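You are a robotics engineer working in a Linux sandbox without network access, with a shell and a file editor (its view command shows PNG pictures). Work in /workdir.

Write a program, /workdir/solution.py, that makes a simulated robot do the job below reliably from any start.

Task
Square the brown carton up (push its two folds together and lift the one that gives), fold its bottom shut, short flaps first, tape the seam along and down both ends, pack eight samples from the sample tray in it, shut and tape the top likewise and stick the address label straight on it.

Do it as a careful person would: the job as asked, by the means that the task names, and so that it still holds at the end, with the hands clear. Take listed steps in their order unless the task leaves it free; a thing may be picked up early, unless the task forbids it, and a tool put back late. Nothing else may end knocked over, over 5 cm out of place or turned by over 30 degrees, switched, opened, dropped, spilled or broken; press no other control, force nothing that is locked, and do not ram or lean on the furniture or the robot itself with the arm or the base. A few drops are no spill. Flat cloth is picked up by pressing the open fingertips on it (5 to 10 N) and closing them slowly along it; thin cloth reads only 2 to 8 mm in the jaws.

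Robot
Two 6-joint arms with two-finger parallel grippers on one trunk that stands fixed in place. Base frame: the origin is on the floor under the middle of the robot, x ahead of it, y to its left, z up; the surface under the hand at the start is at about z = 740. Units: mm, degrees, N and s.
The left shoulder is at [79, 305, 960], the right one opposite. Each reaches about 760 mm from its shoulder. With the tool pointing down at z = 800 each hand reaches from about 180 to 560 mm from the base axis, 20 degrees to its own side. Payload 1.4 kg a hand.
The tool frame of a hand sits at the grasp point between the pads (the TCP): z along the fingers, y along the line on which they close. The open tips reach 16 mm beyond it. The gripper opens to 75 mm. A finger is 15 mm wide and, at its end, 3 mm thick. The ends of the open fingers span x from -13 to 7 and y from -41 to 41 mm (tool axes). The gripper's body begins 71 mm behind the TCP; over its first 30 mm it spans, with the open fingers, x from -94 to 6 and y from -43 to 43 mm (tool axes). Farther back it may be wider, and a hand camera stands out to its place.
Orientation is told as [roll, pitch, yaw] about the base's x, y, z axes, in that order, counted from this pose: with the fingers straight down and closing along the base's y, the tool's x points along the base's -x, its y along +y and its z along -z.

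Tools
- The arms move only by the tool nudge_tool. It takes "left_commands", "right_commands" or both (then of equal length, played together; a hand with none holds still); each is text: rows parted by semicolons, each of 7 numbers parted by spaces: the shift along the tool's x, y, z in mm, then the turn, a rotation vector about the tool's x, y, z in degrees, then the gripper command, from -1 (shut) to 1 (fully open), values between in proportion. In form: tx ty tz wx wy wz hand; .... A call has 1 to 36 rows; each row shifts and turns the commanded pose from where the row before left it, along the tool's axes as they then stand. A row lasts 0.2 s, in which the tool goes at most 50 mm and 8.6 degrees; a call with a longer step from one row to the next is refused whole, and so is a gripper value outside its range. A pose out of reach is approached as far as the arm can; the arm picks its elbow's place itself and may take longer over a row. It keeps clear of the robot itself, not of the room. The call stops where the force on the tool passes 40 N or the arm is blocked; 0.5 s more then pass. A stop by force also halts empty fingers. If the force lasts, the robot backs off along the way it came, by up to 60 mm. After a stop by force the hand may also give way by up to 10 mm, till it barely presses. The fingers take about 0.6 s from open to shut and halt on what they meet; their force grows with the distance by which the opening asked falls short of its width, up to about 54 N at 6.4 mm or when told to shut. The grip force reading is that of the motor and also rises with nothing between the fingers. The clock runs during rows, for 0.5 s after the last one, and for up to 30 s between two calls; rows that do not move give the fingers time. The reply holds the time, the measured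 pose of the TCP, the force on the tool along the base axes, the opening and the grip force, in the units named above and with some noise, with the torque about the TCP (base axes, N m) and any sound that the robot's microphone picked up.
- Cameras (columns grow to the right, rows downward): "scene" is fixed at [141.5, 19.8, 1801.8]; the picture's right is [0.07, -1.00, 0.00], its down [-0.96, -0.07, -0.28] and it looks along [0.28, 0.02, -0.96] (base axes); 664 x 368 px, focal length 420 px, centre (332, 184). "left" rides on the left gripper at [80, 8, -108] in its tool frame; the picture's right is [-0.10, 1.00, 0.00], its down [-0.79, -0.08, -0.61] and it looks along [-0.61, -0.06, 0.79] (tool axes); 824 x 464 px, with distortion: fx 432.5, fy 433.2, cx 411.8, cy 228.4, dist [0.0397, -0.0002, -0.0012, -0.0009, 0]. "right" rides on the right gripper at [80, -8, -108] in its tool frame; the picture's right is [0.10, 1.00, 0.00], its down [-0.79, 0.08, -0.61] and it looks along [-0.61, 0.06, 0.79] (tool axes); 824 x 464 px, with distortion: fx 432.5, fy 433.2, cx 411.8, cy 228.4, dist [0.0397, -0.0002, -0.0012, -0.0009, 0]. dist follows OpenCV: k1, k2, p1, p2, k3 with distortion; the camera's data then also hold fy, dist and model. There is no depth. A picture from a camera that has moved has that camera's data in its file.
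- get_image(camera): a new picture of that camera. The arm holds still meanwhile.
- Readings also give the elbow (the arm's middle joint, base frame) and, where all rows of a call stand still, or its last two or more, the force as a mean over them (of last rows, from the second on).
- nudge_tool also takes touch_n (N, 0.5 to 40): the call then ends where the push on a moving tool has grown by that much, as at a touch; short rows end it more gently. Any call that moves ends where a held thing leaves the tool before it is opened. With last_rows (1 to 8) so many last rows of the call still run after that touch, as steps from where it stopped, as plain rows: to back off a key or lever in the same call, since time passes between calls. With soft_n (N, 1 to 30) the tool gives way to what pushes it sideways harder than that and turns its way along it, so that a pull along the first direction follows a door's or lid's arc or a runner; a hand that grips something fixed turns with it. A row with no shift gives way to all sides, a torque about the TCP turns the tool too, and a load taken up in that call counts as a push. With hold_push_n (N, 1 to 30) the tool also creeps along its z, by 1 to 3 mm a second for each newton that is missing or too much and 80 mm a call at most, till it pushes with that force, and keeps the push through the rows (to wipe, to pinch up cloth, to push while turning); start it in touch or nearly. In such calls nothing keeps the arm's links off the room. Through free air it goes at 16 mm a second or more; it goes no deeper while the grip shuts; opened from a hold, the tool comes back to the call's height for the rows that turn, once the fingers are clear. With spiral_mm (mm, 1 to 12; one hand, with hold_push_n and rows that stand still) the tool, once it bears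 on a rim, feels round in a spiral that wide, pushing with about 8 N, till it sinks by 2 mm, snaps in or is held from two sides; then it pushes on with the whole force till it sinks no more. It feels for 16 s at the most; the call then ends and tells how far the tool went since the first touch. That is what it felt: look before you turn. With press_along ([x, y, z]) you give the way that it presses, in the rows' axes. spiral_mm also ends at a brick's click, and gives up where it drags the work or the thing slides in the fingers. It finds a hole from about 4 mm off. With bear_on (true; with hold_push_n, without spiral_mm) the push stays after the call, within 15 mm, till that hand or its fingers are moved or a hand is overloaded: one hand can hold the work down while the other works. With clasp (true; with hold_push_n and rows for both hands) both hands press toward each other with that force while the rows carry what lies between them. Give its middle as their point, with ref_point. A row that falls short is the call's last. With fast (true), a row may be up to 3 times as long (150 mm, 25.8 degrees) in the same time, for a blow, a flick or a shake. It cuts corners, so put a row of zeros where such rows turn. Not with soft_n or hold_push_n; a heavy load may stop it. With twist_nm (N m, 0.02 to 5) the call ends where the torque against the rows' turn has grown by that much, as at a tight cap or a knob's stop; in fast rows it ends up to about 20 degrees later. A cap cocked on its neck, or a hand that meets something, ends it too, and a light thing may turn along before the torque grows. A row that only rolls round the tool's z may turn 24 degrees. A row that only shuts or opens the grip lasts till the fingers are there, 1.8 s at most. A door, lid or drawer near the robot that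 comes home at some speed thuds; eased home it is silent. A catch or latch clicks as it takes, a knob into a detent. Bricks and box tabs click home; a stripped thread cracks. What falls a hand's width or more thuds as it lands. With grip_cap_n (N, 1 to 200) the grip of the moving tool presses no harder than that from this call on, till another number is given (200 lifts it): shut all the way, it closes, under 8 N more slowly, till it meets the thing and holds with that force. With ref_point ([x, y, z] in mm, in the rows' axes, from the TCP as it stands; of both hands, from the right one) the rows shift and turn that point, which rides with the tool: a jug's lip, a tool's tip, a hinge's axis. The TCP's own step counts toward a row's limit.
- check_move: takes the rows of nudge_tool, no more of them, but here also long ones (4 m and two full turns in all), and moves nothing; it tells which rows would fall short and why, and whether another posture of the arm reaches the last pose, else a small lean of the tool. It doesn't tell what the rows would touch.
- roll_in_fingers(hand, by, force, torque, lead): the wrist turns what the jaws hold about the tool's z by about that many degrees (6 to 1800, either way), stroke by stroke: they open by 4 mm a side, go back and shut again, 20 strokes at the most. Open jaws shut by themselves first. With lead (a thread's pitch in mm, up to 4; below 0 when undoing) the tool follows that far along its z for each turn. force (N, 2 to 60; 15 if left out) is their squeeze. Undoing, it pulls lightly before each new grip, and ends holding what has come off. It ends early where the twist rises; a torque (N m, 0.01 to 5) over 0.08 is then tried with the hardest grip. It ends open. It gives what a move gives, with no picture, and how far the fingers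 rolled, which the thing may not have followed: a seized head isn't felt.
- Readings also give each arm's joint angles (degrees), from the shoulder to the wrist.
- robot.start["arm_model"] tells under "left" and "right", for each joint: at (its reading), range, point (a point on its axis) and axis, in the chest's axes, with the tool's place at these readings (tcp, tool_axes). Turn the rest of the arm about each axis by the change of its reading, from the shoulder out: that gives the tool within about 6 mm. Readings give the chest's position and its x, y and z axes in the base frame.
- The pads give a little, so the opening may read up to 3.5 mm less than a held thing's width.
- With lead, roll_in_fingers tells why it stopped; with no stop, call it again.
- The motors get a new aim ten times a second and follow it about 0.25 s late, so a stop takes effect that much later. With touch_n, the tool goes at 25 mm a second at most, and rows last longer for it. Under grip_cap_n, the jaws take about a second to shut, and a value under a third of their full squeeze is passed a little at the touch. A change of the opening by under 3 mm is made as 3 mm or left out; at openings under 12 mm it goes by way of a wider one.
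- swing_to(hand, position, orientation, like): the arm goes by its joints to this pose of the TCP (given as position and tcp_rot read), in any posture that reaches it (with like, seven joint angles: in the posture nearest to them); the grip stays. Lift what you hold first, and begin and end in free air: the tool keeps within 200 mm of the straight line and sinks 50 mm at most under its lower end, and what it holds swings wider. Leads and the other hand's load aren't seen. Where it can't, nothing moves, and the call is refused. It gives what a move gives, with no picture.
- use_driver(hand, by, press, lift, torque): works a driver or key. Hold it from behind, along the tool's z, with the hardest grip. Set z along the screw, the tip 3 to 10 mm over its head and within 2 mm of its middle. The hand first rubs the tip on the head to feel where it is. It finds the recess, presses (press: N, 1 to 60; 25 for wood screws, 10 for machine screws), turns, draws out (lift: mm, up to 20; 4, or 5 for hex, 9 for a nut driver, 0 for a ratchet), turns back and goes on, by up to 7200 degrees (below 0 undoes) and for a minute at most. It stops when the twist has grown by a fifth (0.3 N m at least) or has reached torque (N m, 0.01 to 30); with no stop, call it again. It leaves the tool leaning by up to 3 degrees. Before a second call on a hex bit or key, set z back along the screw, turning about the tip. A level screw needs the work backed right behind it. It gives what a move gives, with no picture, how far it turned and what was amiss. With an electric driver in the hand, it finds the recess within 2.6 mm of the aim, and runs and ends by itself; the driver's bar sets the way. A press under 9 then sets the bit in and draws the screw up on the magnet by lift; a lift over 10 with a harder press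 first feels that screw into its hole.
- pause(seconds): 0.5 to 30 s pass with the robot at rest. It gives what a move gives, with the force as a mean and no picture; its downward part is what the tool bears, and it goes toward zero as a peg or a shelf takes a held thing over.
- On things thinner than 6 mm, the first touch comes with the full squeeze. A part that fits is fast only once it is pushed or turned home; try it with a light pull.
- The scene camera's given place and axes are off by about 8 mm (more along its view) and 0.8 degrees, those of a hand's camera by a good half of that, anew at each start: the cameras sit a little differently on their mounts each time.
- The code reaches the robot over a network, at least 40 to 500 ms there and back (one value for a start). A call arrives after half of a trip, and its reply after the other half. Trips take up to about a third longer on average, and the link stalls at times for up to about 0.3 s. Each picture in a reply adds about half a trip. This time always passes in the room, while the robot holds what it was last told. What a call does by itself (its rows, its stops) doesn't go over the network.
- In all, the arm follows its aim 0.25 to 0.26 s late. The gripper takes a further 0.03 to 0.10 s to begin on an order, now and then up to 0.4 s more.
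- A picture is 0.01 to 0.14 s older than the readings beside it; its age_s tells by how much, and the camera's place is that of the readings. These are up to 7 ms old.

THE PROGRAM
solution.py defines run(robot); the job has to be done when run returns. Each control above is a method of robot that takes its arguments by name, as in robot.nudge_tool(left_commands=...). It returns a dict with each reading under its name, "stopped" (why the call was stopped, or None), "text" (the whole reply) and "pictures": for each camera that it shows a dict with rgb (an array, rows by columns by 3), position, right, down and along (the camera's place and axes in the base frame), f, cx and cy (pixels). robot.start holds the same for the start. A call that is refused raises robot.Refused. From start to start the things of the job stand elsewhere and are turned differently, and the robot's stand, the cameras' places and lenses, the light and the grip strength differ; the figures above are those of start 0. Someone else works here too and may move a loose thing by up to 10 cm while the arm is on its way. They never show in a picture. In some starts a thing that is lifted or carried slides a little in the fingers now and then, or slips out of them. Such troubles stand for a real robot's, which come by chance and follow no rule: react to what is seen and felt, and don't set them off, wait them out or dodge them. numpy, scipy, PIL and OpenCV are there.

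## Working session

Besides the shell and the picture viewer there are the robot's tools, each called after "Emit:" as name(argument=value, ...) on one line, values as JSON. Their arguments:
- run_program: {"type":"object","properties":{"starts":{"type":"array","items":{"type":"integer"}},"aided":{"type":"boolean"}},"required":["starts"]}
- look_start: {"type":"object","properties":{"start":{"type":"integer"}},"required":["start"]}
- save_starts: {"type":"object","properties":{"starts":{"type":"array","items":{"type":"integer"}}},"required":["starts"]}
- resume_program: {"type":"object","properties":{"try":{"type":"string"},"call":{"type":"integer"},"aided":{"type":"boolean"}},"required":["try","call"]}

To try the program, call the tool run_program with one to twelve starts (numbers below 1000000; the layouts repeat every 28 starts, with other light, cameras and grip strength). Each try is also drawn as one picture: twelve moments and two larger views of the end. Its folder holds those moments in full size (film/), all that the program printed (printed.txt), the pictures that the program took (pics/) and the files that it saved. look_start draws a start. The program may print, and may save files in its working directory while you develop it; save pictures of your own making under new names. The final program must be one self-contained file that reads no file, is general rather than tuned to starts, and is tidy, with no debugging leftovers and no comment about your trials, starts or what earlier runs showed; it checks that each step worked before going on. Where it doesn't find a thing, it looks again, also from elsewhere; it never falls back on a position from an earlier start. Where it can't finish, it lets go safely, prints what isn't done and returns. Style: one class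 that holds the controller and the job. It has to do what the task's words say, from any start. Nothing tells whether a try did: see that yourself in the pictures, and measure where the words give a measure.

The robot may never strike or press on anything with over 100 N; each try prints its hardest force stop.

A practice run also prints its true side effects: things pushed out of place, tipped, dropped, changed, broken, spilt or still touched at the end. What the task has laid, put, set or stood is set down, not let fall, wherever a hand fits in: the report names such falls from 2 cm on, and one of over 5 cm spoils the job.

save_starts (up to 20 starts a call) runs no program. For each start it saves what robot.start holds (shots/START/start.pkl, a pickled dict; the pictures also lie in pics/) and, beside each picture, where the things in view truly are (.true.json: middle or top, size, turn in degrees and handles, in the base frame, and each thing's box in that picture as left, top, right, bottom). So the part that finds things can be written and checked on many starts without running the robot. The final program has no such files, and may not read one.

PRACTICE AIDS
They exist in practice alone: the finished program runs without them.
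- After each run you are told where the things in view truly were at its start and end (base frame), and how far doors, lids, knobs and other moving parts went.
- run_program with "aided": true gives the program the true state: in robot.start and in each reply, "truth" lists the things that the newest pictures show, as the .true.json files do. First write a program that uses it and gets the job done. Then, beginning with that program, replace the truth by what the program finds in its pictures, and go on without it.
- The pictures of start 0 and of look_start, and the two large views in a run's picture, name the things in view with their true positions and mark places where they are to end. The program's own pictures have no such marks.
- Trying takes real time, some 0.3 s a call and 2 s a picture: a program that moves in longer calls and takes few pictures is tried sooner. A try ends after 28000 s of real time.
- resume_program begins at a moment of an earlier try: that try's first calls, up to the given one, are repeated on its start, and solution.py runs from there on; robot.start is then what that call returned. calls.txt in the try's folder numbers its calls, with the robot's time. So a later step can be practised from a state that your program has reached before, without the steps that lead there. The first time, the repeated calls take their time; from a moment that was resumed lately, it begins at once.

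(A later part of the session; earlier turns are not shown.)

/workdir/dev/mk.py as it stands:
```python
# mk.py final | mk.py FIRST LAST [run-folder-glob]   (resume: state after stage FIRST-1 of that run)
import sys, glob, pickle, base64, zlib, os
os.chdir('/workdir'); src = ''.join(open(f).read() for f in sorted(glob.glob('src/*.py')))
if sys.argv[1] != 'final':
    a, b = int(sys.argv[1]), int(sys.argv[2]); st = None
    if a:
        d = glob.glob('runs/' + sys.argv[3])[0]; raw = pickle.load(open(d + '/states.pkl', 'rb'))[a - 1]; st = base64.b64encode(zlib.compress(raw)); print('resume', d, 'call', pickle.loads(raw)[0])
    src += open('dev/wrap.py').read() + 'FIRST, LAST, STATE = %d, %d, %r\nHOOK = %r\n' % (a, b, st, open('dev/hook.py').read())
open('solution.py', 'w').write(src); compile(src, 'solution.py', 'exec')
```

```bash
cd /workdir && cat src/a_math.py src/b_shapes.py
```

```text
"""Squares, tapes, packs and labels a carton with two arms. Units: mm, degrees, N and s."""
from contextlib import contextmanager, suppress
from functools import partial
from itertools import combinations, product
from types import SimpleNamespace as Record

import cv2
import numpy as np
from scipy.optimize import least_squares

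HANDS = ('left', 'right')
CAMERAS = (*HANDS, 'scene')
SIDE = {'left': 1, 'right': -1}
BASE = {hand: np.array([60, 300 * SIDE[hand], 960.0]) for hand in HANDS}
X, Y, Z = np.eye(3)
NONE = np.zeros(3)

# The arms: joint ranges, link lengths and weights (N), stiffness of the motors (N m/rad),
# and the give (degrees per N m) and play (degrees) of the gears, which the readings leave out.
LOW = np.array([-148, -88, 42, -86, 3, -116.0])
HIGH = np.array([173, 118, 162, 85.5, 177, 116.0])
UPPER, FORE, CRANK = 264.0, np.hypot(245, 60), np.degrees(np.arctan2(60, 245))
WEIGHTS = np.array([0, 11.8, 8.8, 4.4, 3.4, 6.9])
STIFFNESS = np.array([300, 300, 300, 14, 12.5, 12])
GIVE = np.array([0, 0.045, 0.045, 0.42, 0.5, 0])
PLAY = np.array([0, 0, 0, 0.15, 0.16, 0])
DOWN = np.diag([-1.0, 1.0, -1.0])
WRIST = np.array([-44, 0, -166.3])
TIP = np.array([0, 0, 16.0])


def vec(*parts):
    return np.array(parts, float)


def norm(v):
    return np.linalg.norm(v, axis=-1)


def unit(v):
    return v / (norm(v)[..., None] + 1e-12)


def sin(a):
    return np.sin(np.radians(a))


def cos(a):
    return np.cos(np.radians(a))


def bearing(v):
    return np.degrees(np.arctan2(v[1], v[0]))


def wrap(a, period=360):
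    return (a + period / 2) % period - period / 2


def rx(a):
    return np.array([[1, 0, 0], [0, cos(a), -sin(a)], [0, sin(a), cos(a)]])


def ry(a):
    return np.array([[cos(a), 0, sin(a)], [0, 1, 0], [-sin(a), 0, cos(a)]])


def rz(a):
    return np.array([[cos(a), -sin(a), 0], [sin(a), cos(a), 0], [0, 0, 1]])


def rotation(turn):
    return cv2.Rodrigues(np.radians(np.asarray(turn, float)))[0]


def turn_of(R):
    return np.degrees(cv2.Rodrigues(R)[0].ravel())


def chain(hand, q):
    """The TCP, the tool's axes, and a point on and the direction of each joint's axis."""
    side = SIDE[hand]
    swing = rz(-side * q[0])
    shoulder = BASE[hand] + 20 * swing[:, 0]
    elbow = shoulder + swing @ ry(q[1]) @ vec(0, 0, UPPER)
    cuff = elbow + swing @ ry(q[1] + q[2] - 90) @ vec(245, 0, 60)
    bent = swing @ ry(q[1] + q[2] + q[3] - 180)
    wrist = cuff - 74 * bent[:, 2]
    R = bent @ rx(side * (q[4] - 90)) @ rz(side * q[5]) @ DOWN
    points = np.array([BASE[hand], shoulder, elbow, cuff, wrist, wrist])
    axes = np.array([-side * Z, *[swing[:, 1]] * 3, side * bent[:, 0], -side * R[:, 2]])
    return wrist - R @ WRIST, R, points, axes


def solve(hand, p, R):
    """The joint angles for a pose of the TCP, whatever their ranges."""
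    side = SIDE[hand]
    wrist = p + R @ WRIST - BASE[hand]
    M = rz(-bearing(wrist)) @ R @ DOWN
    pitch = bearing((M[2, 2], M[0, 2]))
    out, up = norm(wrist[:2]) - 20 + 74 * sin(pitch), wrist[2] + 74 * cos(pitch)
    bend = np.degrees(np.arccos(np.clip((out ** 2 + up ** 2 - UPPER ** 2 - FORE ** 2) / (2 * UPPER * FORE), -1, 1)))
    lean = bearing((up, out)) - bearing((UPPER + FORE * cos(bend), FORE * sin(bend)))
    return vec(-side * bearing(wrist), lean, bend + CRANK, pitch + 180 - lean - bend - CRANK,
               90 - side * np.degrees(np.arcsin(np.clip(M[1, 2], -1, 1))), side * bearing((M[1, 1], M[1, 0])))


def sag(hand, q):
    """How far the arm's weight turns each joint beyond its reading."""
    _, R, points, axes = chain(hand, q)
    middles = np.vstack([(points[:3] + points[1:4]) / 2, points[4] + 40 * SIDE[hand] * axes[4], points[4],
                         points[4] + 70 * R[:, 2]])
    torque = np.array([axes[j] @ np.cross(WEIGHTS[j:] @ (middles[j:] - points[j]), -Z) for j in range(6)]) / 1000
    return GIVE * torque + PLAY * np.tanh(torque / 0.05)


def place(hand, q, errors):
    """Where the tool truly is at the readings q, for an arm with these errors (see ERROR_SIZES)."""
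    p, R, points, _ = chain(hand, q + sag(hand, q) + errors[:6])
    tilt = rotation([*errors[9:11], 0])
    return points[0] + errors[6:9] + tilt @ (p - points[0]), tilt @ R


def pose(point, R, grip=None, at=TIP, force=NONE):
    """A goal: the tool's point `at` lies at `point` and pushes there with `force`; `grip` is the opening."""
    return Record(p=point - R @ at, R=R, grip=grip, at=at, force=force)


def shifted(goal, shift=NONE, back=0, grip=None):
    """The same goal without its force, moved by `shift` and drawn back along the fingers."""
    return pose(goal.p + shift + goal.R @ (goal.at - back * Z), goal.R, goal.grip if grip is None else grip, goal.at)


def between(a, b, t):
    start, end = a.p + a.R @ b.at, b.p + b.R @ b.at
    return pose(start + t * (end - start), a.R @ rotation(t * turn_of(a.R.T @ b.R)), b.grip, b.at,
                a.force + t * (b.force - a.force))


def shares(count):
    """Even steps up to 1, at least `count` of them."""
    return np.linspace(0, 1, int(count) + 2)[1:]


def row(hand, a, b):
    """The shift and turn along the tool's axes from one set of joint angles to another."""
    (p, R, _, _), (next_p, next_R, _, _) = chain(hand, a), chain(hand, b)
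    return np.r_[R.T @ (next_p - p), turn_of(R.T @ next_R)]


def inward(hand, lean):
    """A hand that points down and toward the other one, with its camera on the outside."""
    return rx(-SIDE[hand] * lean) @ rz(-90 * SIDE[hand]) @ DOWN


def outward(hand, point):
    """The heading of a point as seen from an arm's base."""
    return bearing(point - BASE[hand])


def expect(fine, trouble):
    if not fine:
        raise RuntimeError(trouble)


def altered(record, **changes):
    return Record(**{**vars(record), **changes})


def block(*spans):
    return np.array(list(product(*spans)), float)


def drum(x, y, radius, heights):
    return np.array([[x + radius * cos(a), y + radius * sin(a), z] for a in range(0, 360, 15) for z in heights])


def hand_bodies(opening):
    """Two fingers, the gripper's body, its motor and the camera, as convex bodies in the tool's frame."""
    finger = np.vstack([block((-6, 6), (0, 3), (16,)), block((-44, 7), (0, 16), (-42,)),
                        block((-92, 7), (0, 21), (-58, -71))]) + opening / 2 * Y
    return [finger, finger * vec(1, -1, 1), block((-94, 6), (-43, 43), (-71, -101)),
            block((-73, -15), (-29, 29), (-101, -195)), block((72, 104), (-24, 24), (-103, -135))]


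def crowding(goal):
    """How far the hand's camera would come too near to the robot's trunk."""
    camera = goal.p + hand_bodies(0)[-1] @ goal.R.T
    return max(0, np.minimum(180 - camera[:, 0], 876 - camera[:, 2]).max())


TABLE, SAMPLE_TOP, LABEL_HEIGHT, GUN_HEIGHT = 740.0, 791.0, 820.0, 774.0
# The carton: half its inner length and width, half its height between the long flaps' creases, a flap, the board.
LONG, WIDE, TALL, FLAP, BOARD = 110.0, 75.0, 56.5, 75.0, 3.5
# The tape gun as it lies, from its middle, with x toward its roller.
HANDLE, ROLLER, GUN_GRIP = vec(-55, -17, 0), vec(140, -50, 0), ry(-15) @ DOWN
# Where the fingers pinch a long flap: its side, the place along it and above its crease, and their slope.
RIGHT_FLAP, LEFT_FLAP = Record(side=-1, along=-82, up=36, slope=60), Record(side=1, along=-87, up=40, slope=72)
MID_FLAP, BENT_FLAP = Record(side=-1, along=0, up=42, slope=15), Record(side=-1, along=-84, up=40, slope=55)
# How the hands clasp the carton to tip it: the point on its left side, the tool's point that bears there (the heels
# of the fingers or their tips), the hand's lean, opening and push, and the x at which the carton is set down.
HEELS = vec(-92, 0, -58)
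ONTO_TOP = Record(point=vec(-39, LONG + BOARD, 50), at=HEELS, lean=38, grip=12, force=16, x=410)
ONTO_END = Record(point=vec(-64, WIDE + BOARD, 26), at=HEELS, lean=38, grip=12, force=16, x=465)
ONTO_BOTTOM = Record(point=vec(-36, WIDE + BOARD, 0), at=vec(-5, 0, 16), lean=47, grip=50, force=7.5, x=419)
# Where samples go, three on each short flap and two between them: the side of the seam, the fingers' tilt as they
# grip, enter and end, and the rank by distance of the sample that suits this tilt.
END_SLOTS = [Record(side=side, tilt=40, enter=36, end=42, rank=-1) for side in (-1, 1)]
END_SLOTS.append(Record(side=0, tilt=19, enter=11, end=22, rank=2))
MID_SLOTS = [Record(side=side, tilt=0, enter=0, end=0, rank=0) for side in (-1, 1)]


def laid(bodies, x, y, z, heading):
    return [vec(x, y, z) + body @ rz(heading).T for body in bodies]


def cap_shape(x, y, heading=0):
    return laid([drum(0, 0, 22.6, (-9.5, 0))], x, y, SAMPLE_TOP, heading)


def label_shape(x, y, heading, z=LABEL_HEIGHT):
    return laid([block((-57, 57), (-38, 38), (0,))], x, y, z, heading)


def gun_shape(x, y, heading):
    """The gun's red parts: its handle and the hub of its roll."""
    return laid([block((-151, -26), (-27.5, -6.5), (-15, 15)), drum(36, 9, 37.3, (25,))], x, y, GUN_HEIGHT, heading)


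def boards(corner, upper, lower):
    """The carton about its middle, x along its length. Its flaps' angles go: right, far end, left, near end."""
    corners = block((-1, 1), (-1, 1))[[0, 2, 3, 1]] @ [LONG * X, WIDE * rz(corner) @ X]
    parts = []
    for k, ends in enumerate(np.stack([corners, np.roll(corners, -1, 0)], 1)):
        along = unit(ends[1] - ends[0])
        out = np.cross(along, Z)
        middle, half = ends.mean(0) + BOARD / 2 * out, norm(ends[1] - ends[0]) / 2
        parts.append(middle + block((-half, half), (-BOARD / 2, BOARD / 2), (-TALL, TALL)) @ [along, out, Z])
        for up, angle in ((Z, upper[k]), (-Z, lower[k])):
            axes = [along, cos(angle) * out + sin(angle) * up, cos(angle) * up - sin(angle) * out]
            parts.append(middle + (TALL - k % 2 * BOARD) * up
                         + block((2 - half, half - 2), (-BOARD / 2, BOARD / 2), (0, FLAP)) @ axes)
    return parts


def carton_shape(carton):
    """The carton as it rests on the table: on its lower 'flaps', on a long 'side' or on an 'end'."""
    attitude = {'flaps': np.eye(3), 'side': rx(90), 'end': ry(90) @ rz(90 - carton.corner)}[carton.on]
    parts = np.array(boards(carton.corner, carton.upper, carton.lower)) @ attitude.T
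    return laid(parts, *carton.middle[:2], TABLE - parts[..., 2].min(), carton.heading)


def on_flap(carton, hold, grip, down=0):
    M = rz(carton.heading)
    flap = M @ rx(hold.side * carton.upper[1 + hold.side])
    crease = carton.middle + M @ (vec(hold.along, 0, TALL - down) + hold.side * WIDE * rz(carton.corner) @ X)
    return pose(crease + flap @ vec(0, hold.side * BOARD / 2, hold.up), flap @ ry(-hold.slope) @ DOWN, grip)


def flat_carton(x, y, heading):
    return Record(middle=vec(x, y, TABLE), heading=heading, corner=2, on='side', upper=np.zeros(4), lower=np.zeros(4))


def flat_shape(x, y, heading):
    return carton_shape(flat_carton(x, y, heading))
```

```bash
cd /workdir && cmp dev/hook.py dev/hook0.py; python3 dev/mk.py 0 30 && timeout 500 python3 dev/smoke.py 056_start22 2>&1 | tail -5; cat src/c_vision.py
```

```text
!! Mishap: the carton does not show as it should look_around
!! Mishap: the carton does not show as it should look_around
!! Mishap: the carton does not show as it should look_around
!! FAIL #135 RuntimeError('a step failed time and again') [('attempt', 1342)] attempt



# Usual size of an arm's errors: joint zeros, shift and tilt of its base, shift and turn of its camera, zoom (%).
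ERROR_SIZES = vec(1.2, 0.8, 0.8, 2.5, 2.5, 2.5, 10, 10, 5, 0.6, 0.6, 4, 4, 10, 0.4, 0.4, 0.4, 0.3)


def project(view, points):
    seen = (points - view.centre) @ view.axes @ view.lens.T
    return seen[..., :2] / np.maximum(seen[..., 2:], 5)


def matches(views):
    """Spots that two views share, as rows of: the two views' numbers, the pixel in one, the pixel in the other."""
    sift, found, rows = cv2.SIFT_create(600, contrastThreshold=0.015), {}, []
    for number, view in enumerate(views):
        spots, looks = sift.detectAndCompute(cv2.cvtColor(view.rgb, cv2.COLOR_RGB2GRAY), np.uint8(view.free))
        if len(spots) > 1:
            found[number] = np.array([point.pt for point in spots]) - 0.25, np.sqrt(looks / looks.sum(1, keepdims=True))
    for a, b in combinations(found, 2):
        unlike = 1 - found[a][1] @ found[b][1].T
        best, two = unlike.argmin(1), np.partition(unlike, 1, axis=1)
        sure = (unlike.argmin(0)[best] == np.arange(len(best))) & (two[:, 0] < 0.6 * two[:, 1])
        rows += [(a, b, *found[a][0][i], *found[b][0][best[i]]) for i in np.flatnonzero(sure)]
    return np.array(rows)


def misses(views, rows):
    """By how many pixels the two lines of sight of each match pass each other."""
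    a, b = rows[:, :2].T.astype(int)
    centres = np.array([view.centre for view in views])
    casts = np.array([view.axes @ np.linalg.inv(view.lens) for view in views])
    one, other = (unit(np.einsum('nij,nj->ni', casts[k], np.insert(pixels, 2, 1, axis=1)))
                  for k, pixels in ((a, rows[:, 2:4]), (b, rows[:, 4:])))
    first, second = np.cross(centres[a] - centres[b], one), np.cross(centres[a] - centres[b], other)
    return views[0].lens[0, 0] * (first * other).sum(1) / np.hypot(norm(first), norm(second))


def camera_axes(shot):
    return np.column_stack([shot['right'], shot['down'], shot['along']])


def cover(view, bodies, shrink=1):
    """The pixels that convex bodies cover, in a picture `shrink` times smaller."""
    mask = np.zeros(view.rgb[::shrink, ::shrink].shape[:2], np.uint8)
    for body in bodies:
        corners = np.clip(project(view, body), -5000, 5000) * 8 / shrink
        cv2.fillConvexPoly(mask, cv2.convexHull(np.int32(corners.round())), 1, shift=3)
    return mask


def colours(view):
    return cv2.split(cv2.GaussianBlur(view.rgb * np.float32(view.balance), (0, 0), 0.8))


def shade(view, colour):
    """A picture that is above zero where the view has this colour."""
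    if colour not in view.shades:
        r, g, b = colours(view)
        red = np.minimum(0.75 * r - 2 * g + b, r - 1.3 * b) - 3
        shades = {'red': red, 'card': np.minimum(r - 1.55 * b - 3, -red), 'white': np.minimum(g - 150, b - 0.75 * r),
                  'tray': np.minimum(1.1 * b - r, 140 - g)}
        view.shades = {name: np.int8(np.ceil(picture).clip(-127, 127)) for name, picture in shades.items()}
    return view.shades[colour]


def pick(picture, pixels):
    """A picture's values at an array of pixels, zero outside it."""
    pixels = np.float32(pixels)
    return cv2.remap(np.float32(picture), pixels.reshape(len(pixels), -1, 2), None,
                     cv2.INTER_LINEAR).reshape(pixels.shape[:-1])


def share(views, colour, points):
    """For each point, the share of the views of it that show this colour there."""
    seen, hits = 1e-6, 0
    for view in views:
        pixels = project(view, points)
        weight = pick(view.free, pixels) * unit(points - view.centre)[..., 2] ** 2
        seen, hits = seen + weight, hits + weight * (pick(shade(view, colour), pixels) > 0)
    return hits / seen


CELL = 4
PLAN = np.stack(np.meshgrid(np.arange(100, 780, CELL), np.arange(-720, 720, CELL), 0.0, indexing='ij'), -1)[:, :, 0]


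def search(views, colour, shape, headings, count):
    """The places and headings at which a shape best matches a plan of its colour."""
    plan = np.float32(share(views, colour, PLAN + Z * np.mean([body[:, 2].max() for body in shape(0, 0, 0)])))
    scores = []
    for heading in headings:
        inside = np.zeros((131, 131), np.uint8)
        for body in shape(0, 0, heading):
            cv2.fillConvexPoly(inside, cv2.convexHull(np.int32(np.round(body[:, 1::-1] / CELL + 65))), 1)
        around = cv2.dilate(inside, np.ones((9, 9), np.uint8)) - inside
        scores.append(cv2.filter2D(plan, -1, inside / inside.sum() - around / around.sum(),
                                   borderType=cv2.BORDER_CONSTANT))
    scores = np.array(scores)
    for _ in range(count):
        k, i, j = np.unravel_index(scores.argmax(), scores.shape)
        if scores[k, i, j] > 0.2:
            yield np.r_[PLAN[i, j, :2], headings[k]]
        scores[:, norm(PLAN - PLAN[i, j]) < 40] = -1


def outline(view, bodies, colour, reach):
    """Points along the outline of some bodies, each with the nearest end of their colour across it."""
    corners = np.vstack(bodies)
    pixels, edges, first = project(view, corners), [], 0
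    if np.min((corners - view.centre) @ view.axes[:, 2]) < 20:
        return None
    for body in bodies:
        hull = first + cv2.convexHull(np.float32(pixels[first:first + len(body)]), returnPoints=False)[:, 0]
        for a, b in zip(hull, np.roll(hull, 1)):
            count = min(int(norm(pixels[a] - pixels[b]) / 10) + 1, 30)
            edges += [(a, b, (k + 0.5) / count) for k in range(count)]
        first += len(body)
    a, b, t = map(np.array, zip(*edges))
    spots = project(view, corners[a] + t[:, None] * (corners[b] - corners[a]))
    out = unit(pixels[b] - pixels[a]) @ [[0, 1], [-1, 0]]
    shown = (pick(view.free, spots) == 1) & (pick(cover(view, bodies), spots + 3 * out) == 0)
    steps = np.arange(-reach, reach + 1)
    lines = spots[:, None] + steps[:, None] * out[:, None]
    values = pick(shade(view, colour), lines)
    ends = (values[:, :-1] > 0) & (values[:, 1:] <= 0) & (pick(view.free, lines)[:, 1:] == 1)
    kept = np.flatnonzero(shown & ends.any(1))
    k = np.where(ends, abs(steps[:-1] + 0.5), np.inf).argmin(1)[kept]
    found = lines[kept, k] + (values[kept, k] / (values[kept, k] - values[kept, k + 1]))[:, None] * out[kept]
    return Record(view=view, a=a[kept], b=b[kept], t=t[kept, None], out=out[kept], found=found, shown=shown.sum())


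def outlines(views, bodies, colour, reach):
    return [rim for rim in (outline(view, bodies, colour, reach) for view in views) if rim and rim.shown]


def gaps(rims, bodies):
    """By how many pixels the bodies' outlines lie beyond the ones found."""
    corners = np.vstack(bodies)
    return np.concatenate([[]] + [
        ((project(rim.view, corners[rim.a] + rim.t * (corners[rim.b] - corners[rim.a])) - rim.found) * rim.out).sum(1)
        for rim in rims])


def improve(fault, x, scale):
    """One step of a robust fit; x counts in usual sizes from a first guess."""
    miss = fault(x)
    slopes = np.array([fault(x + 0.01 * change) - miss for change in np.eye(len(x))]) / 0.01
    weighted = slopes * 0.2 / (scale + miss ** 2 / scale) ** 2
    return x - np.linalg.solve(weighted @ slopes.T + np.eye(len(x)), weighted @ miss + x)


def fit(views, colour, shape, guess, spread, reach=30):
    """The numbers at which a shape best fits its colour's outline, and the share of the outline that agrees."""
    x = np.zeros(len(guess))
    for width in np.geomspace(reach, 4, 7).astype(int):
        rims = outlines(views, shape(*guess + x * spread), colour, width)
        x = improve(lambda y: gaps(rims, shape(*guess + y * spread)), x, width / 2)
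    agreed = np.sum(abs(gaps(rims, shape(*guess + x * spread))) < 3)
    return guess + x * spread, agreed / max(sum(rim.shown for rim in rims), 15)


def fit_carton(views, carton, offset, turn):
    def posed(x, y, heading, corner, *upper):
        return altered(carton, middle=vec(x, y, 0), heading=heading, corner=corner, upper=vec(*upper))
    guess = np.r_[(carton.middle + offset)[:2], carton.heading + turn, carton.corner, carton.upper]
    spread = vec(40, 40, 15, 10 * (carton.corner > 2 and carton.lower[0] == 0), *[12 * (carton.on == 'flaps')] * 4)
    numbers, agreed = fit(views, 'card', lambda *numbers: carton_shape(posed(*numbers)), guess, spread, 40)
    return altered(posed(*numbers), middle=np.mean(carton_shape(posed(*numbers))[::3], axis=(0, 1))), agreed


THINGS = {'carton': ('card', flat_shape, range(-150, -29, 5)), 'gun': ('red', gun_shape, range(-60, 61, 6)),
          'label': ('white', label_shape, range(-30, 31, 10)), 'sample': ('red', cap_shape, [0])}


def spot(views, name, tries=4, least=0.4):
    """Where things of one kind lie, as x, y and heading, the best fit first."""
    colour, shape, headings = THINGS[name]
    fits = [fit(views, colour, shape, guess, vec(10, 10, 5), 16)
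            for guess in search(views, colour, shape, headings, tries)]
    found = []
    for numbers, agreed in sorted(fits, key=lambda result: -result[1]):
        if agreed > least and all(norm(numbers[:2] - other[:2]) > 35 for other in found):
            found.append(numbers)
    return found


def likeness(views, middles, attitude):
    """How well the views agree with a sample in this attitude at each of these places."""
    side, ends = drum(0, 0, 22, range(-20, 23, 6)), drum(0, 0, 16, (-23, 23))
    skin, normals, score = np.vstack([side, ends]), np.vstack([side * (1, 1, 0), 2 * ends * Z]), 0
    for view in views:
        pixels = project(view, middles[:, None] + skin @ attitude.T)
        facing = np.maximum(unit(view.centre - middles) @ attitude @ normals.T, 0) * pick(view.free, pixels)
        red, white, tray = (pick(shade(view, colour) > 0, pixels) for colour in ('red', 'white', 'tray'))
        score += (facing * np.where(skin[:, 2] > 13, 4 * red - 2, white / 2 - tray - red)).sum(1)
    return score


def spot_fallen(views, reds):
    """The sample, not on its foot, that best explains some red points which belong to nothing else."""
    if len(reds) < 4:
        return None
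    x, y, _ = max(reds, key=lambda point: np.sum(norm(reds - point) < 20))
    middles = vec(x, y, 0) + block(range(-39, 40, 3), range(-39, 40, 3), (SAMPLE_TOP - 23,))
    attitudes = [rz(heading) @ ry(90) for heading in range(0, 360, 10)] + [ry(180)]
    scores = np.array([likeness(views, middles, attitude) for attitude in attitudes])
    return Record(middle=middles[scores.max(0).argmax()], attitude=attitudes[scores.max(1).argmax()])


def tray_under(views, point):
    """Points along the rim of the tray that lies under a point."""
    plan = share(views, 'tray', PLAN + (TABLE + 8) * Z) + share(views, 'red', PLAN + SAMPLE_TOP * Z)
    patches = cv2.findContours(cv2.morphologyEx(np.uint8(plan > 0.5), cv2.MORPH_OPEN, np.ones((3, 3))),
                               cv2.RETR_EXTERNAL, cv2.CHAIN_APPROX_SIMPLE)[0]
    patch = max(map(cv2.convexHull, patches),
                key=lambda hull: cv2.pointPolygonTest(hull, (point[1::-1] - PLAN[0, 0, 1::-1]) / CELL, True))
    corners = cv2.boxPoints(cv2.minAreaRect(patch))[:, ::-1] * CELL + PLAN[0, 0, :2]
    return np.linspace(corners, np.roll(corners, 1, 0), 40).reshape(-1, 2)


def tape_depth(views, point, normal, across):
    """How much less green a point of the carton shows than the card on either side, in the clearest view of it."""
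    patch, depths = block(range(-8, 9, 2), range(-4, 5, 2)) @ [across, np.cross(normal, across)], []
    for view in views:
        pixels = project(view, point + np.outer((-44, 44, -8, 8), across)[:, None] + patch)
        if view.camera in HANDS and unit(view.centre - point) @ normal > 0.2 and pick(view.free, pixels).all():
            r, g, _ = colours(view)
            green = pick(g / (r + 1), pixels)
            depths.append(1 - green[2:].sum() / green[:2].sum())
    return max(depths, default=np.nan)
```

```bash
cd /workdir && cat src/d_ctl.py src/e_see.py
```

```text
HOME = vec(0, 5, 95, 70, 90, 0)
SURVEY = np.array([
    (5, 25, 60, 70, 120, -100), (25, 40, 70, 65, 95, -95), (30, -5, 145, 40, 145, -90), (45, 0, 140, -5, 130, -95),
    (15, 0, 135, -55, 30, -85), (15, 25, 130, -45, 140, 85), (-25, 10, 105, 10, 35, -35), (10, 30, 85, 30, 35, -65),
    (30, 0, 120, 50, 40, -5), (-25, 0, 140, 10, 35, 45), (10, 35, 100, 10, 25, 105), (10, 45, 80, 55, 20, 95),
    (-25, 0, 110, 80, 40, 110), (40, 5, 105, 75, 95, 70), (25, 30, 80, 65, 125, 75), (25, 30, 70, 40, 105, 40)], float)


class Packer:
    """The controller and the job. A step that cannot be done raises RuntimeError."""

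    def __init__(self, robot):
        self.robot = robot
        self.reply = robot.start
        self.heard = ''
        self.errors = {camera: np.zeros(len(ERROR_SIZES)) for camera in CAMERAS}
        self.sent = {hand: solve(hand, *self.reading(hand)) for hand in HANDS}
        self.goal = {hand: self.posture(hand, self.sent[hand], 75) for hand in HANDS}
        self.grip = dict.fromkeys(HANDS, 75)
        self.load = dict.fromkeys(HANDS)
        self.balance = {camera: np.ones(3) for camera in CAMERAS}
        self.carton = self.seen = self.things = self.fallen = self.trays = self.gun_place = None
        self.tries, self.delivered, self.flaws = 0, False, []
        self.mounts = {'scene': (robot.start['pictures']['scene']['position'],
                                 camera_axes(robot.start['pictures']['scene']))}
        for hand in HANDS:
            (p, R), shot = self.reading(hand), robot.start['pictures'][hand]
            self.mounts[hand] = R.T @ (shot['position'] - p), R.T @ camera_axes(shot)

    # Moving the arms

    def reading(self, hand):
        roll, pitch, yaw = self.reply[hand + '_tcp_rot']
        return vec(*self.reply[hand + '_position']), rz(yaw) @ ry(pitch) @ rx(roll) @ DOWN

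    def where(self, hand, at=TIP):
        """The true place of a point of the tool, and the tool's axes."""
        q = solve(hand, *self.reading(hand))
        p, R = place(hand, q + GIVE * STIFFNESS * np.radians(q - self.sent[hand]), self.errors[hand])
        return p + R @ at, R

    def lag(self, hand):
        """How far the tool is from its goal. A goal with a force is met only where something bears that force."""
        goal = self.goal[hand]
        return self.where(hand, goal.at)[0] - goal.p - goal.R @ goal.at

    def opening(self, hand):
        return self.reply[hand + '_grip_width']

    def posture(self, hand, q, grip=None):
        p, R = place(hand, q, self.errors[hand])
        return pose(p + R @ TIP, R, grip)

    def joints(self, hand, goal):
        """The readings that put the tool at a goal. Beyond a joint's range, its place counts for more than its turn."""
        errors, base = self.errors[hand], BASE[hand]
        tilt = rotation([*errors[9:11], 0])
        q = solve(hand, base + tilt.T @ (goal.p - base - errors[6:9]), tilt.T @ goal.R) - errors[:6]
        q -= sag(hand, q)
        if np.all((LOW < q) & (q < HIGH)):
            return q

        def fault(angles):
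            p, R = place(hand, angles, errors)
            return np.r_[3 * (p - goal.p + (R - goal.R) @ goal.at), turn_of(R @ goal.R.T)]
        return least_squares(fault, np.clip(q, LOW + 1, HIGH - 1), bounds=(LOW, HIGH), ftol=1e-3, max_nfev=15).x

    def command(self, hand, goal):
        """The angles to ask of the soft joints, so that they reach a goal under its force and the hand's load."""
        q = self.joints(hand, goal)
        p, R, points, axes = chain(hand, q)
        moments = np.cross(p + R @ goal.at - points, goal.force)
        if self.load[hand]:
            moments += np.cross(p + R @ self.load[hand].middle - points, self.load[hand].weight * Z)
        return np.clip(q + (axes * moments).sum(1) / 1000 * (np.degrees(1 / STIFFNESS) + GIVE), LOW - 1, HIGH + 1)

    def note(self, reply):
        self.reply = reply
        self.heard += ' '.join(line for line in reply['text'].splitlines() if line.startswith('heard'))

    def wait(self, seconds):
        self.note(self.robot.pause(seconds=seconds))

    def anchor(self, hand, q):
        """Go to a posture by an absolute move, so that the pose from which the rows count is known."""
        p, R, _, _ = chain(hand, q)
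        M = R @ DOWN
        angles = [bearing((M[2, 2], M[2, 1])), -np.degrees(np.arcsin(M[2, 0])), bearing(M[:, 0])]
        self.note(self.robot.swing_to(hand=hand, position=p.tolist(), orientation=vec(*angles).tolist(),
                                      like=np.insert(q, 2, 0).tolist()))
        self.sent[hand], self.goal[hand] = q, self.posture(hand, q)

    def play(self, paths, **options):
        """Play a list of goals for each hand, a row or more for each goal."""
        rows = {hand: [] for hand in paths}
        for k in range(max(map(len, paths.values()))):
            ends, count = {}, 0
            for hand, path in paths.items():
                goal = self.goal[hand] = path[min(k, len(path) - 1)]
                self.grip[hand] = self.grip[hand] if goal.grip is None else goal.grip
                ends[hand] = self.command(hand, goal)
                step = row(hand, self.sent[hand], ends[hand])
                count = max(count, norm(step[:3]) / 42, norm(step[3:]) / 7.5)
            for hand, end in ends.items():
                angles = np.linspace(self.sent[hand], end, int(count) + 2)
                rows[hand] += [' '.join(f'{v:.4f}' for v in (*row(hand, a, b), self.grip[hand] / 37.5 - 1))
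                               for a, b in zip(angles, angles[1:])]
                self.sent[hand] = end
        for k in range(0, max(map(len, rows.values())), 36):
            self.note(self.robot.nudge_tool(**{hand + '_commands': ';'.join(rows[hand][k:k + 36]) for hand in rows},
                                            **options))
            trouble = self.reply['stopped'] or ' '.join(key for key in self.reply if 'out of reach' in key)
            if trouble:
                for hand in paths:
                    self.sent[hand] = solve(hand, *self.reading(hand))
                    self.goal[hand] = self.posture(hand, self.sent[hand])
                raise RuntimeError(trouble)

    def move(self, step=20, turn=6, cap=None, **goals):
        """Go straight through each hand's goal or list of goals, by at most `step` mm and `turn` degrees a row."""
        lists = {hand: [self.goal[hand]] + (way if isinstance(way, list) else [way]) for hand, way in goals.items()}
        paths = {hand: [] for hand in goals}
        for k in range(1, min(map(len, lists.values()))):
            legs = {hand: way[k - 1:k + 1] for hand, way in lists.items()}
            count = max(max(norm(b.p - a.p + (b.R - a.R) @ b.at) / step, norm(turn_of(a.R.T @ b.R)) / turn,
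                            norm(b.force - a.force) / 3) for a, b in legs.values())
            for hand, (a, b) in legs.items():
                paths[hand] += [between(a, b, t) for t in shares(count)]
        self.play(paths, **({'grip_cap_n': cap} if cap else {}))

    def jaws(self, hand, opening, cap=None):
        """Set the jaws where the hand stands; tells how far open they stay."""
        self.move(cap=cap, **{hand: [altered(self.goal[hand], grip=opening)] * 4})
        return self.opening(hand)

    def both(self, goal, stations, **options):
        """Move both hands through goal(hand, *station) for each station."""
        self.move(**{hand: [goal(hand, *station) for station in stations] for hand in HANDS}, **options)

    def lack(self, hand, goal, heights=LABEL_HEIGHT + 15):
        """How far the hand and its load would have to rise to be clear of all that is on the table."""
        points = np.vstack(hand_bodies(self.grip[hand]) + ([self.load[hand].points] if self.load[hand] else []))
        points = goal.p + points @ goal.R.T
        if self.carton:
            axes = rz(self.carton.heading)
            corners, local = np.vstack(carton_shape(self.carton)) @ axes, points @ axes
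            away = norm((local - np.clip(local, corners.min(0), corners.max(0)))[:, :2])
            heights = np.maximum(heights, corners[:, 2].max() + 18 - 8 * np.maximum(away - 22, 0))
        return max(0, np.max(heights - points[:, 2]))

    def travel(self, **goals):
        """Swing the hands to goals in free air, over whatever is in the way."""
        ends = {hand: (self.joints(hand, self.goal[hand]), self.joints(hand, goal)) for hand, goal in goals.items()}
        count = int(max(abs(b - a).max() for a, b in ends.values()) / 5) + 3
        paths = {}
        for hand, goal in goals.items():
            way = [self.posture(hand, q) for q in np.linspace(*ends[hand], count)]
            lack = np.array([self.lack(hand, station) for station in way])
            lack = np.max([lack, np.r_[lack[1:], 0], np.r_[0, lack[:-1]]], axis=0)
            lift = np.minimum(np.maximum.accumulate(lack), np.maximum.accumulate(lack[::-1])[::-1])
            paths[hand] = [shifted(station, rise * Z, grip=goal.grip if k else None)
                           for k, (station, rise) in enumerate(zip(way, lift))] + [way[-1]]
        self.move(step=40, turn=7, **paths)

    def park(self, *hands):
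        self.travel(**{hand: self.posture(hand, HOME) for hand in hands})

    def lift_off(self, hand):
        self.move(step=10, **{hand: [shifted(self.goal[hand]), shifted(self.goal[hand], 30 * Z)]})

    def let_go(self, hand, opening, back):
        self.jaws(hand, opening)
        self.move(step=12, **{hand: shifted(self.goal[hand], back=back)})

    def take(self, hand, load):
        """Grip a thing from above, if it still lies where it was seen, and lift it."""
        self.travel(**{hand: shifted(load.home, 70 * Z)})
        if load.name in THINGS:
            seen, agreed = fit([self.look(hand)], *THINGS[load.name][:2], load.place, vec(10, 10, 5))
            expect(agreed > 0.4 and norm(seen - load.place) < 7, f'the {load.name} is not where it was')
        self.move(step=12, **{hand: load.home})
        expect(abs(self.jaws(hand, 0, load.squeeze) - load.width) < 5, f'the fingers missed the {load.name}')
        self.load[hand] = load
        self.move(step=15, **{hand: shifted(load.home, load.lift * Z, grip=0)})
        self.check_hold(hand)

    def holds(self, hand):
        return self.load[hand] and self.opening(hand) > self.load[hand].width - 5

    def check_hold(self, hand):
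        expect(self.holds(hand), f'the {self.load[hand].name} slipped out of the fingers')

    def put_back(self, hand):
        home = self.load[hand].home
        self.travel(**{hand: shifted(home, self.load[hand].lift * Z, grip=0)})
        self.move(**{hand: shifted(home, 25 * Z, grip=0)})
        self.move(step=5, **{hand: shifted(home, 2 * Z, grip=0)})
        self.load[hand] = None
        self.move(**{hand: shifted(home, 2 * Z, grip=0)})
        self.let_go(hand, home.grip - 8, 45)

    def back_off(self):
        """Stop pushing, lift both hands off the work, and put back what they carry."""
        self.load = {hand: self.load[hand] if self.holds(hand) else None for hand in HANDS}
        self.move(**{hand: [shifted(self.goal[hand], grip=0 if self.load[hand] else min(self.opening(hand) + 8, 75))] * 4
                     for hand in HANDS})
        for hand in HANDS:
            self.park(hand)
            self.anchor(hand, HOME)
        for hand in HANDS:
            if self.load[hand] and self.load[hand].home:
                self.put_back(hand)

    # Seeing

    def look(self, camera):
        shot = self.robot.get_image(camera=camera)['pictures'][camera]
        lens = np.array([[shot['f'], 0, shot['cx'] - 0.5], [0, shot.get('fy', shot['f']), shot['cy'] - 0.5], [0, 0, 1]])
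        rgb = np.ascontiguousarray(shot['rgb'], np.uint8)
        rgb, inside = (cv2.undistort(picture, lens, vec(*shot.get('dist', [0] * 5)))
                       for picture in (rgb, np.full(rgb.shape[:2], 255, np.uint8)))
        view = Record(camera=camera, rgb=rgb, given_lens=lens, balance=self.balance[camera], shades={})
        if camera in HANDS:
            shift, turn = self.mounts[camera]
            R = camera_axes(shot) @ turn.T
            view.q = solve(camera, shot['position'] - R @ shift, R)
        self.seat(view)
        parts = [part for hand in HANDS for part in self.arm_shape(hand)[:3 if hand == camera else None]]
        hidden = cover(view, [part for part in parts if np.mean((part - view.centre) @ view.axes[:, 2]) > 30])
        view.free = cv2.dilate(hidden | (inside < 255), np.ones((11, 11), np.uint8)) == 0
        return view

    def arm_shape(self, hand):
        p, R = self.where(hand, NONE)
        joints = chain(hand, solve(hand, p, R))[2]
        return ([p + body @ R.T for body in hand_bodies(self.opening(hand))]
                + [np.vstack([end + block(*[(-30, 30)] * 3) for end in joints[k:k + 2]]) for k in (1, 2, 3)])

    def seat(self, view):
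        """Set the true place of a view's camera from the errors found."""
        errors, (shift, turn) = self.errors[view.camera], self.mounts[view.camera]
        p, R = place(view.camera, view.q, errors) if view.camera in HANDS else (errors[6:9], rotation(errors[:3]))
        view.centre = p + (R if view.camera in HANDS else np.eye(3)) @ (shift + turn @ errors[11:14])
        view.axes = R @ turn @ rotation(errors[14:17])
        view.lens = view.given_lens * vec(1 + errors[17] / 100, 1 + errors[17] / 100, 1)

    def vantage(self, hand, target, distance, slope, around=0):
        """A goal from which the hand's camera looks down at a target, which shows above the open fingers."""
        slope = max(slope, np.degrees(np.arccos(min(1, (norm((target - BASE[hand])[:2]) - 110) / distance))))
        R = rz(outward(hand, target) - SIDE[hand] * around) @ ry(slope - 66) @ DOWN
        return pose(target, R, 0 if self.load[hand] else 75, self.mounts[hand][0] + distance * ry(-24) @ Z)

    def survey(self):
        """Look over the table from many postures, to find the robot's own errors and the things of the job."""
        views = []
        for hand in HANDS:
            self.anchor(hand, HOME)
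        for last, q in zip([HOME, *SURVEY], [*SURVEY, HOME]):
            self.play({hand: [self.posture(hand, last + t * (q - last)) for t in shares(abs(q - last).max() / 6)]
                       for hand in HANDS})
            views += [self.look(hand) for hand in HANDS]
        views.append(self.look('scene'))
        self.calibrate(views, [], (30, 15, 8, 4, 2, 1, 0.6, 0.6))
        self.balance_colours(views)
        for looks in (((75, -25), (70, 30)), ((60, 0), (80, 50)), ((55, -40), (65, 15))):
            found = self.find_things(views)
            targets = {'left': np.mean(found['sample'] or [vec(450, 350, 0)], axis=0),
                       'right': np.mean(found['label'] + found['gun'] or [vec(450, -350, 0)], axis=0)}
            for slope, around in looks:
                self.travel(**{hand: self.vantage(hand, vec(*targets[hand][:2], SAMPLE_TOP), 300, slope, around)
                               for hand in HANDS})
                views += [self.look(hand) for hand in HANDS]
            for scales in ((4, 2, 1), (2, 1, 0.6)):
                found = self.find_things(views)
                self.calibrate(views, [(name, numbers) for name in found for numbers in found[name]], scales)
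            found = self.find_things(views)
            if all(found.values()) and len(found['sample']) >= 8:
                break
        else:
            raise RuntimeError('I do not find the carton, the tape gun, the label and eight samples')
        self.things = found
        self.gun_place = gun = found['gun'][0]
        self.carton = self.seen = flat_carton(*found['carton'][0])
        self.trays = {'left': tray_under(views, np.mean(found['sample'], axis=0)),
                      'right': np.vstack([tray_under(views, gun), gun[:2] + block(range(-150, 151, 10), (-72, 72))])}

    def find_things(self, views):
        """The flat carton, the gun, the label on its feeder and the samples that are not packed yet."""
        found = {'carton': [] if self.carton else spot(views, 'carton')[:1]}
        for name in ('gun', 'label'):
            found[name] = [place for place in spot(views, name) if self.by_tray('right', place)][:1]
        caps = spot(views, 'sample', 14, 0.65 if self.trays else 0.4)
        found['sample'] = [cap for cap in caps if self.by_tray('left', cap) and not self.packed(cap)
                           and all(norm(cap[:2] - gun[:2]) > 170 for gun in found['gun'])][:8]
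        return found

    def by_tray(self, hand, place):
        return not self.trays or norm(self.trays[hand] - place[:2]).min() < 160

    def packed(self, cap):
        return self.carton and np.all(abs((cap - self.carton.middle) @ rz(self.carton.heading))[:2] < (LONG, WIDE))

    def look_around(self):
        """Find the carton and the loose things anew, from other places at each try."""
        def over_tray(hand, t):
            rim = self.trays[hand] - BASE[hand][:2]
            far = np.interp(t, (0, 1), (norm(rim).min(), norm(rim).max()))
            return self.vantage(hand, vec(*BASE[hand][:2] + far * unit(rim.mean(0)), SAMPLE_TOP), 320,
                                np.interp(far, (270, 590), (85, 54)), 20 * sin(120 * self.tries))
        self.find_carton()
        views = []
        for t in (0.05, 0.25, 0.45, 0.65):
            self.travel(**{hand: over_tray(hand, t) for hand in HANDS})
            views += [self.look(hand) for hand in HANDS]
        self.things = self.find_things(views)
        level = PLAN + (SAMPLE_TOP - 15) * Z
        self.fallen = spot_fallen(views, [
            point for point in level[share(views, 'red', level) > 0.3] if self.by_tray('left', point)
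            and not self.packed(point) and all(norm((point - cap)[:2]) > 40 for cap in self.things['sample'])])

    def thing(self, name, rank=0):
        """Where a thing lies; of several, the one of this rank by distance from the left arm."""
        found = sorted(self.things[name], key=lambda place: norm((place - BASE['left'])[:2]))
        expect(found, f'I find no {name}')
        return found[min(rank, len(found) - 1)]

    def calibrate(self, views, things, scales):
        """Find the errors of the arms and cameras at which the views agree with each other and with known shapes."""
        rows, count = matches(views), len(CAMERAS) * len(ERROR_SIZES)

        def shapes(x):
            return [THINGS[name][1](*numbers + 10 * change)
                    for (name, numbers), change in zip(things, x[count:].reshape(-1, 3))]

        def fault(x):
            self.errors = dict(zip(CAMERAS, x[:count].reshape(len(CAMERAS), -1) * ERROR_SIZES))
            for view in views:
                self.seat(view)
            return np.concatenate([misses(views, near)] + [gaps(*pair) / 2 for pair in zip(rims, shapes(x))])
        x = np.r_[np.ravel([self.errors[camera] / ERROR_SIZES for camera in CAMERAS]), np.zeros(3 * len(things))]
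        for scale in scales:
            near = rows[abs(misses(views, rows)) < 4 * scale]
            rims = [outlines(views, bodies, THINGS[name][0], int(2 + 4 * scale))
                    for (name, _), bodies in zip(things, shapes(x))]
            x = improve(fault, x, scale)
            fault(x)
        self.goal = {hand: self.posture(hand, self.sent[hand]) for hand in HANDS}

    def balance_colours(self, views):
        """Scale each camera's colours so that the carton, the brownest wide thing before the robot, looks alike."""
        points = block(range(260, 580, 10), range(-200, 200, 10), (TABLE,))
        for camera, balance in self.balance.items():
            tints = np.vstack([
                np.column_stack([pick(plane, project(view, points)) for plane in cv2.split(view.rgb)])
                [pick(view.free, project(view, points)) == 1] for view in views if view.camera == camera])
            tints = tints[(tints[:, 0] > 90) & (tints[:, 0] < 1.55 * tints[:, 1])]
            tints /= tints[:, :1]
            brown = np.median(tints[tints[:, 2] < np.percentile(tints[:, 2], 30)], axis=0)
            balance[:] = vec(1, 0.78, 0.51) / brown

    def view_carton(self, slope=42, around=10):
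        middle = np.vstack(carton_shape(self.carton)).mean(0)
        self.travel(**{hand: self.vantage(hand, middle + 30 * SIDE[hand] * Y, 380, slope, around) for hand in HANDS})
        return [self.look(camera) for camera in CAMERAS]

    def find_carton(self, **changes):
        """See whether the carton is as expected or still as last seen, and where; if neither, look from elsewhere."""
        hoped = self.carton = altered(self.carton, **changes)
        guesses = [hoped, altered(self.seen, middle=hoped.middle), altered(hoped, upper=self.seen.upper)]
        offsets = [NONE] + [rz(a) @ X * far for far in (45, 95) for a in range(0, 360, 45)]
        for slope, around in ((42, 10), (48, 35), (36, -10)):
            views, best = self.view_carton(slope, around), 0.55
            for turn, offset in product((0, 35, -35), offsets):
                for guess in guesses:
                    carton, agreed = fit_carton(views, guess, offset, turn)
                    if agreed > best + 0.04:
                        found, best = carton, agreed
                if best > 0.75 - abs(turn) / 350:
                    break
            if best > 0.55:
                self.carton = self.seen = found
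                return views
        raise RuntimeError('the carton does not show as it should')
```

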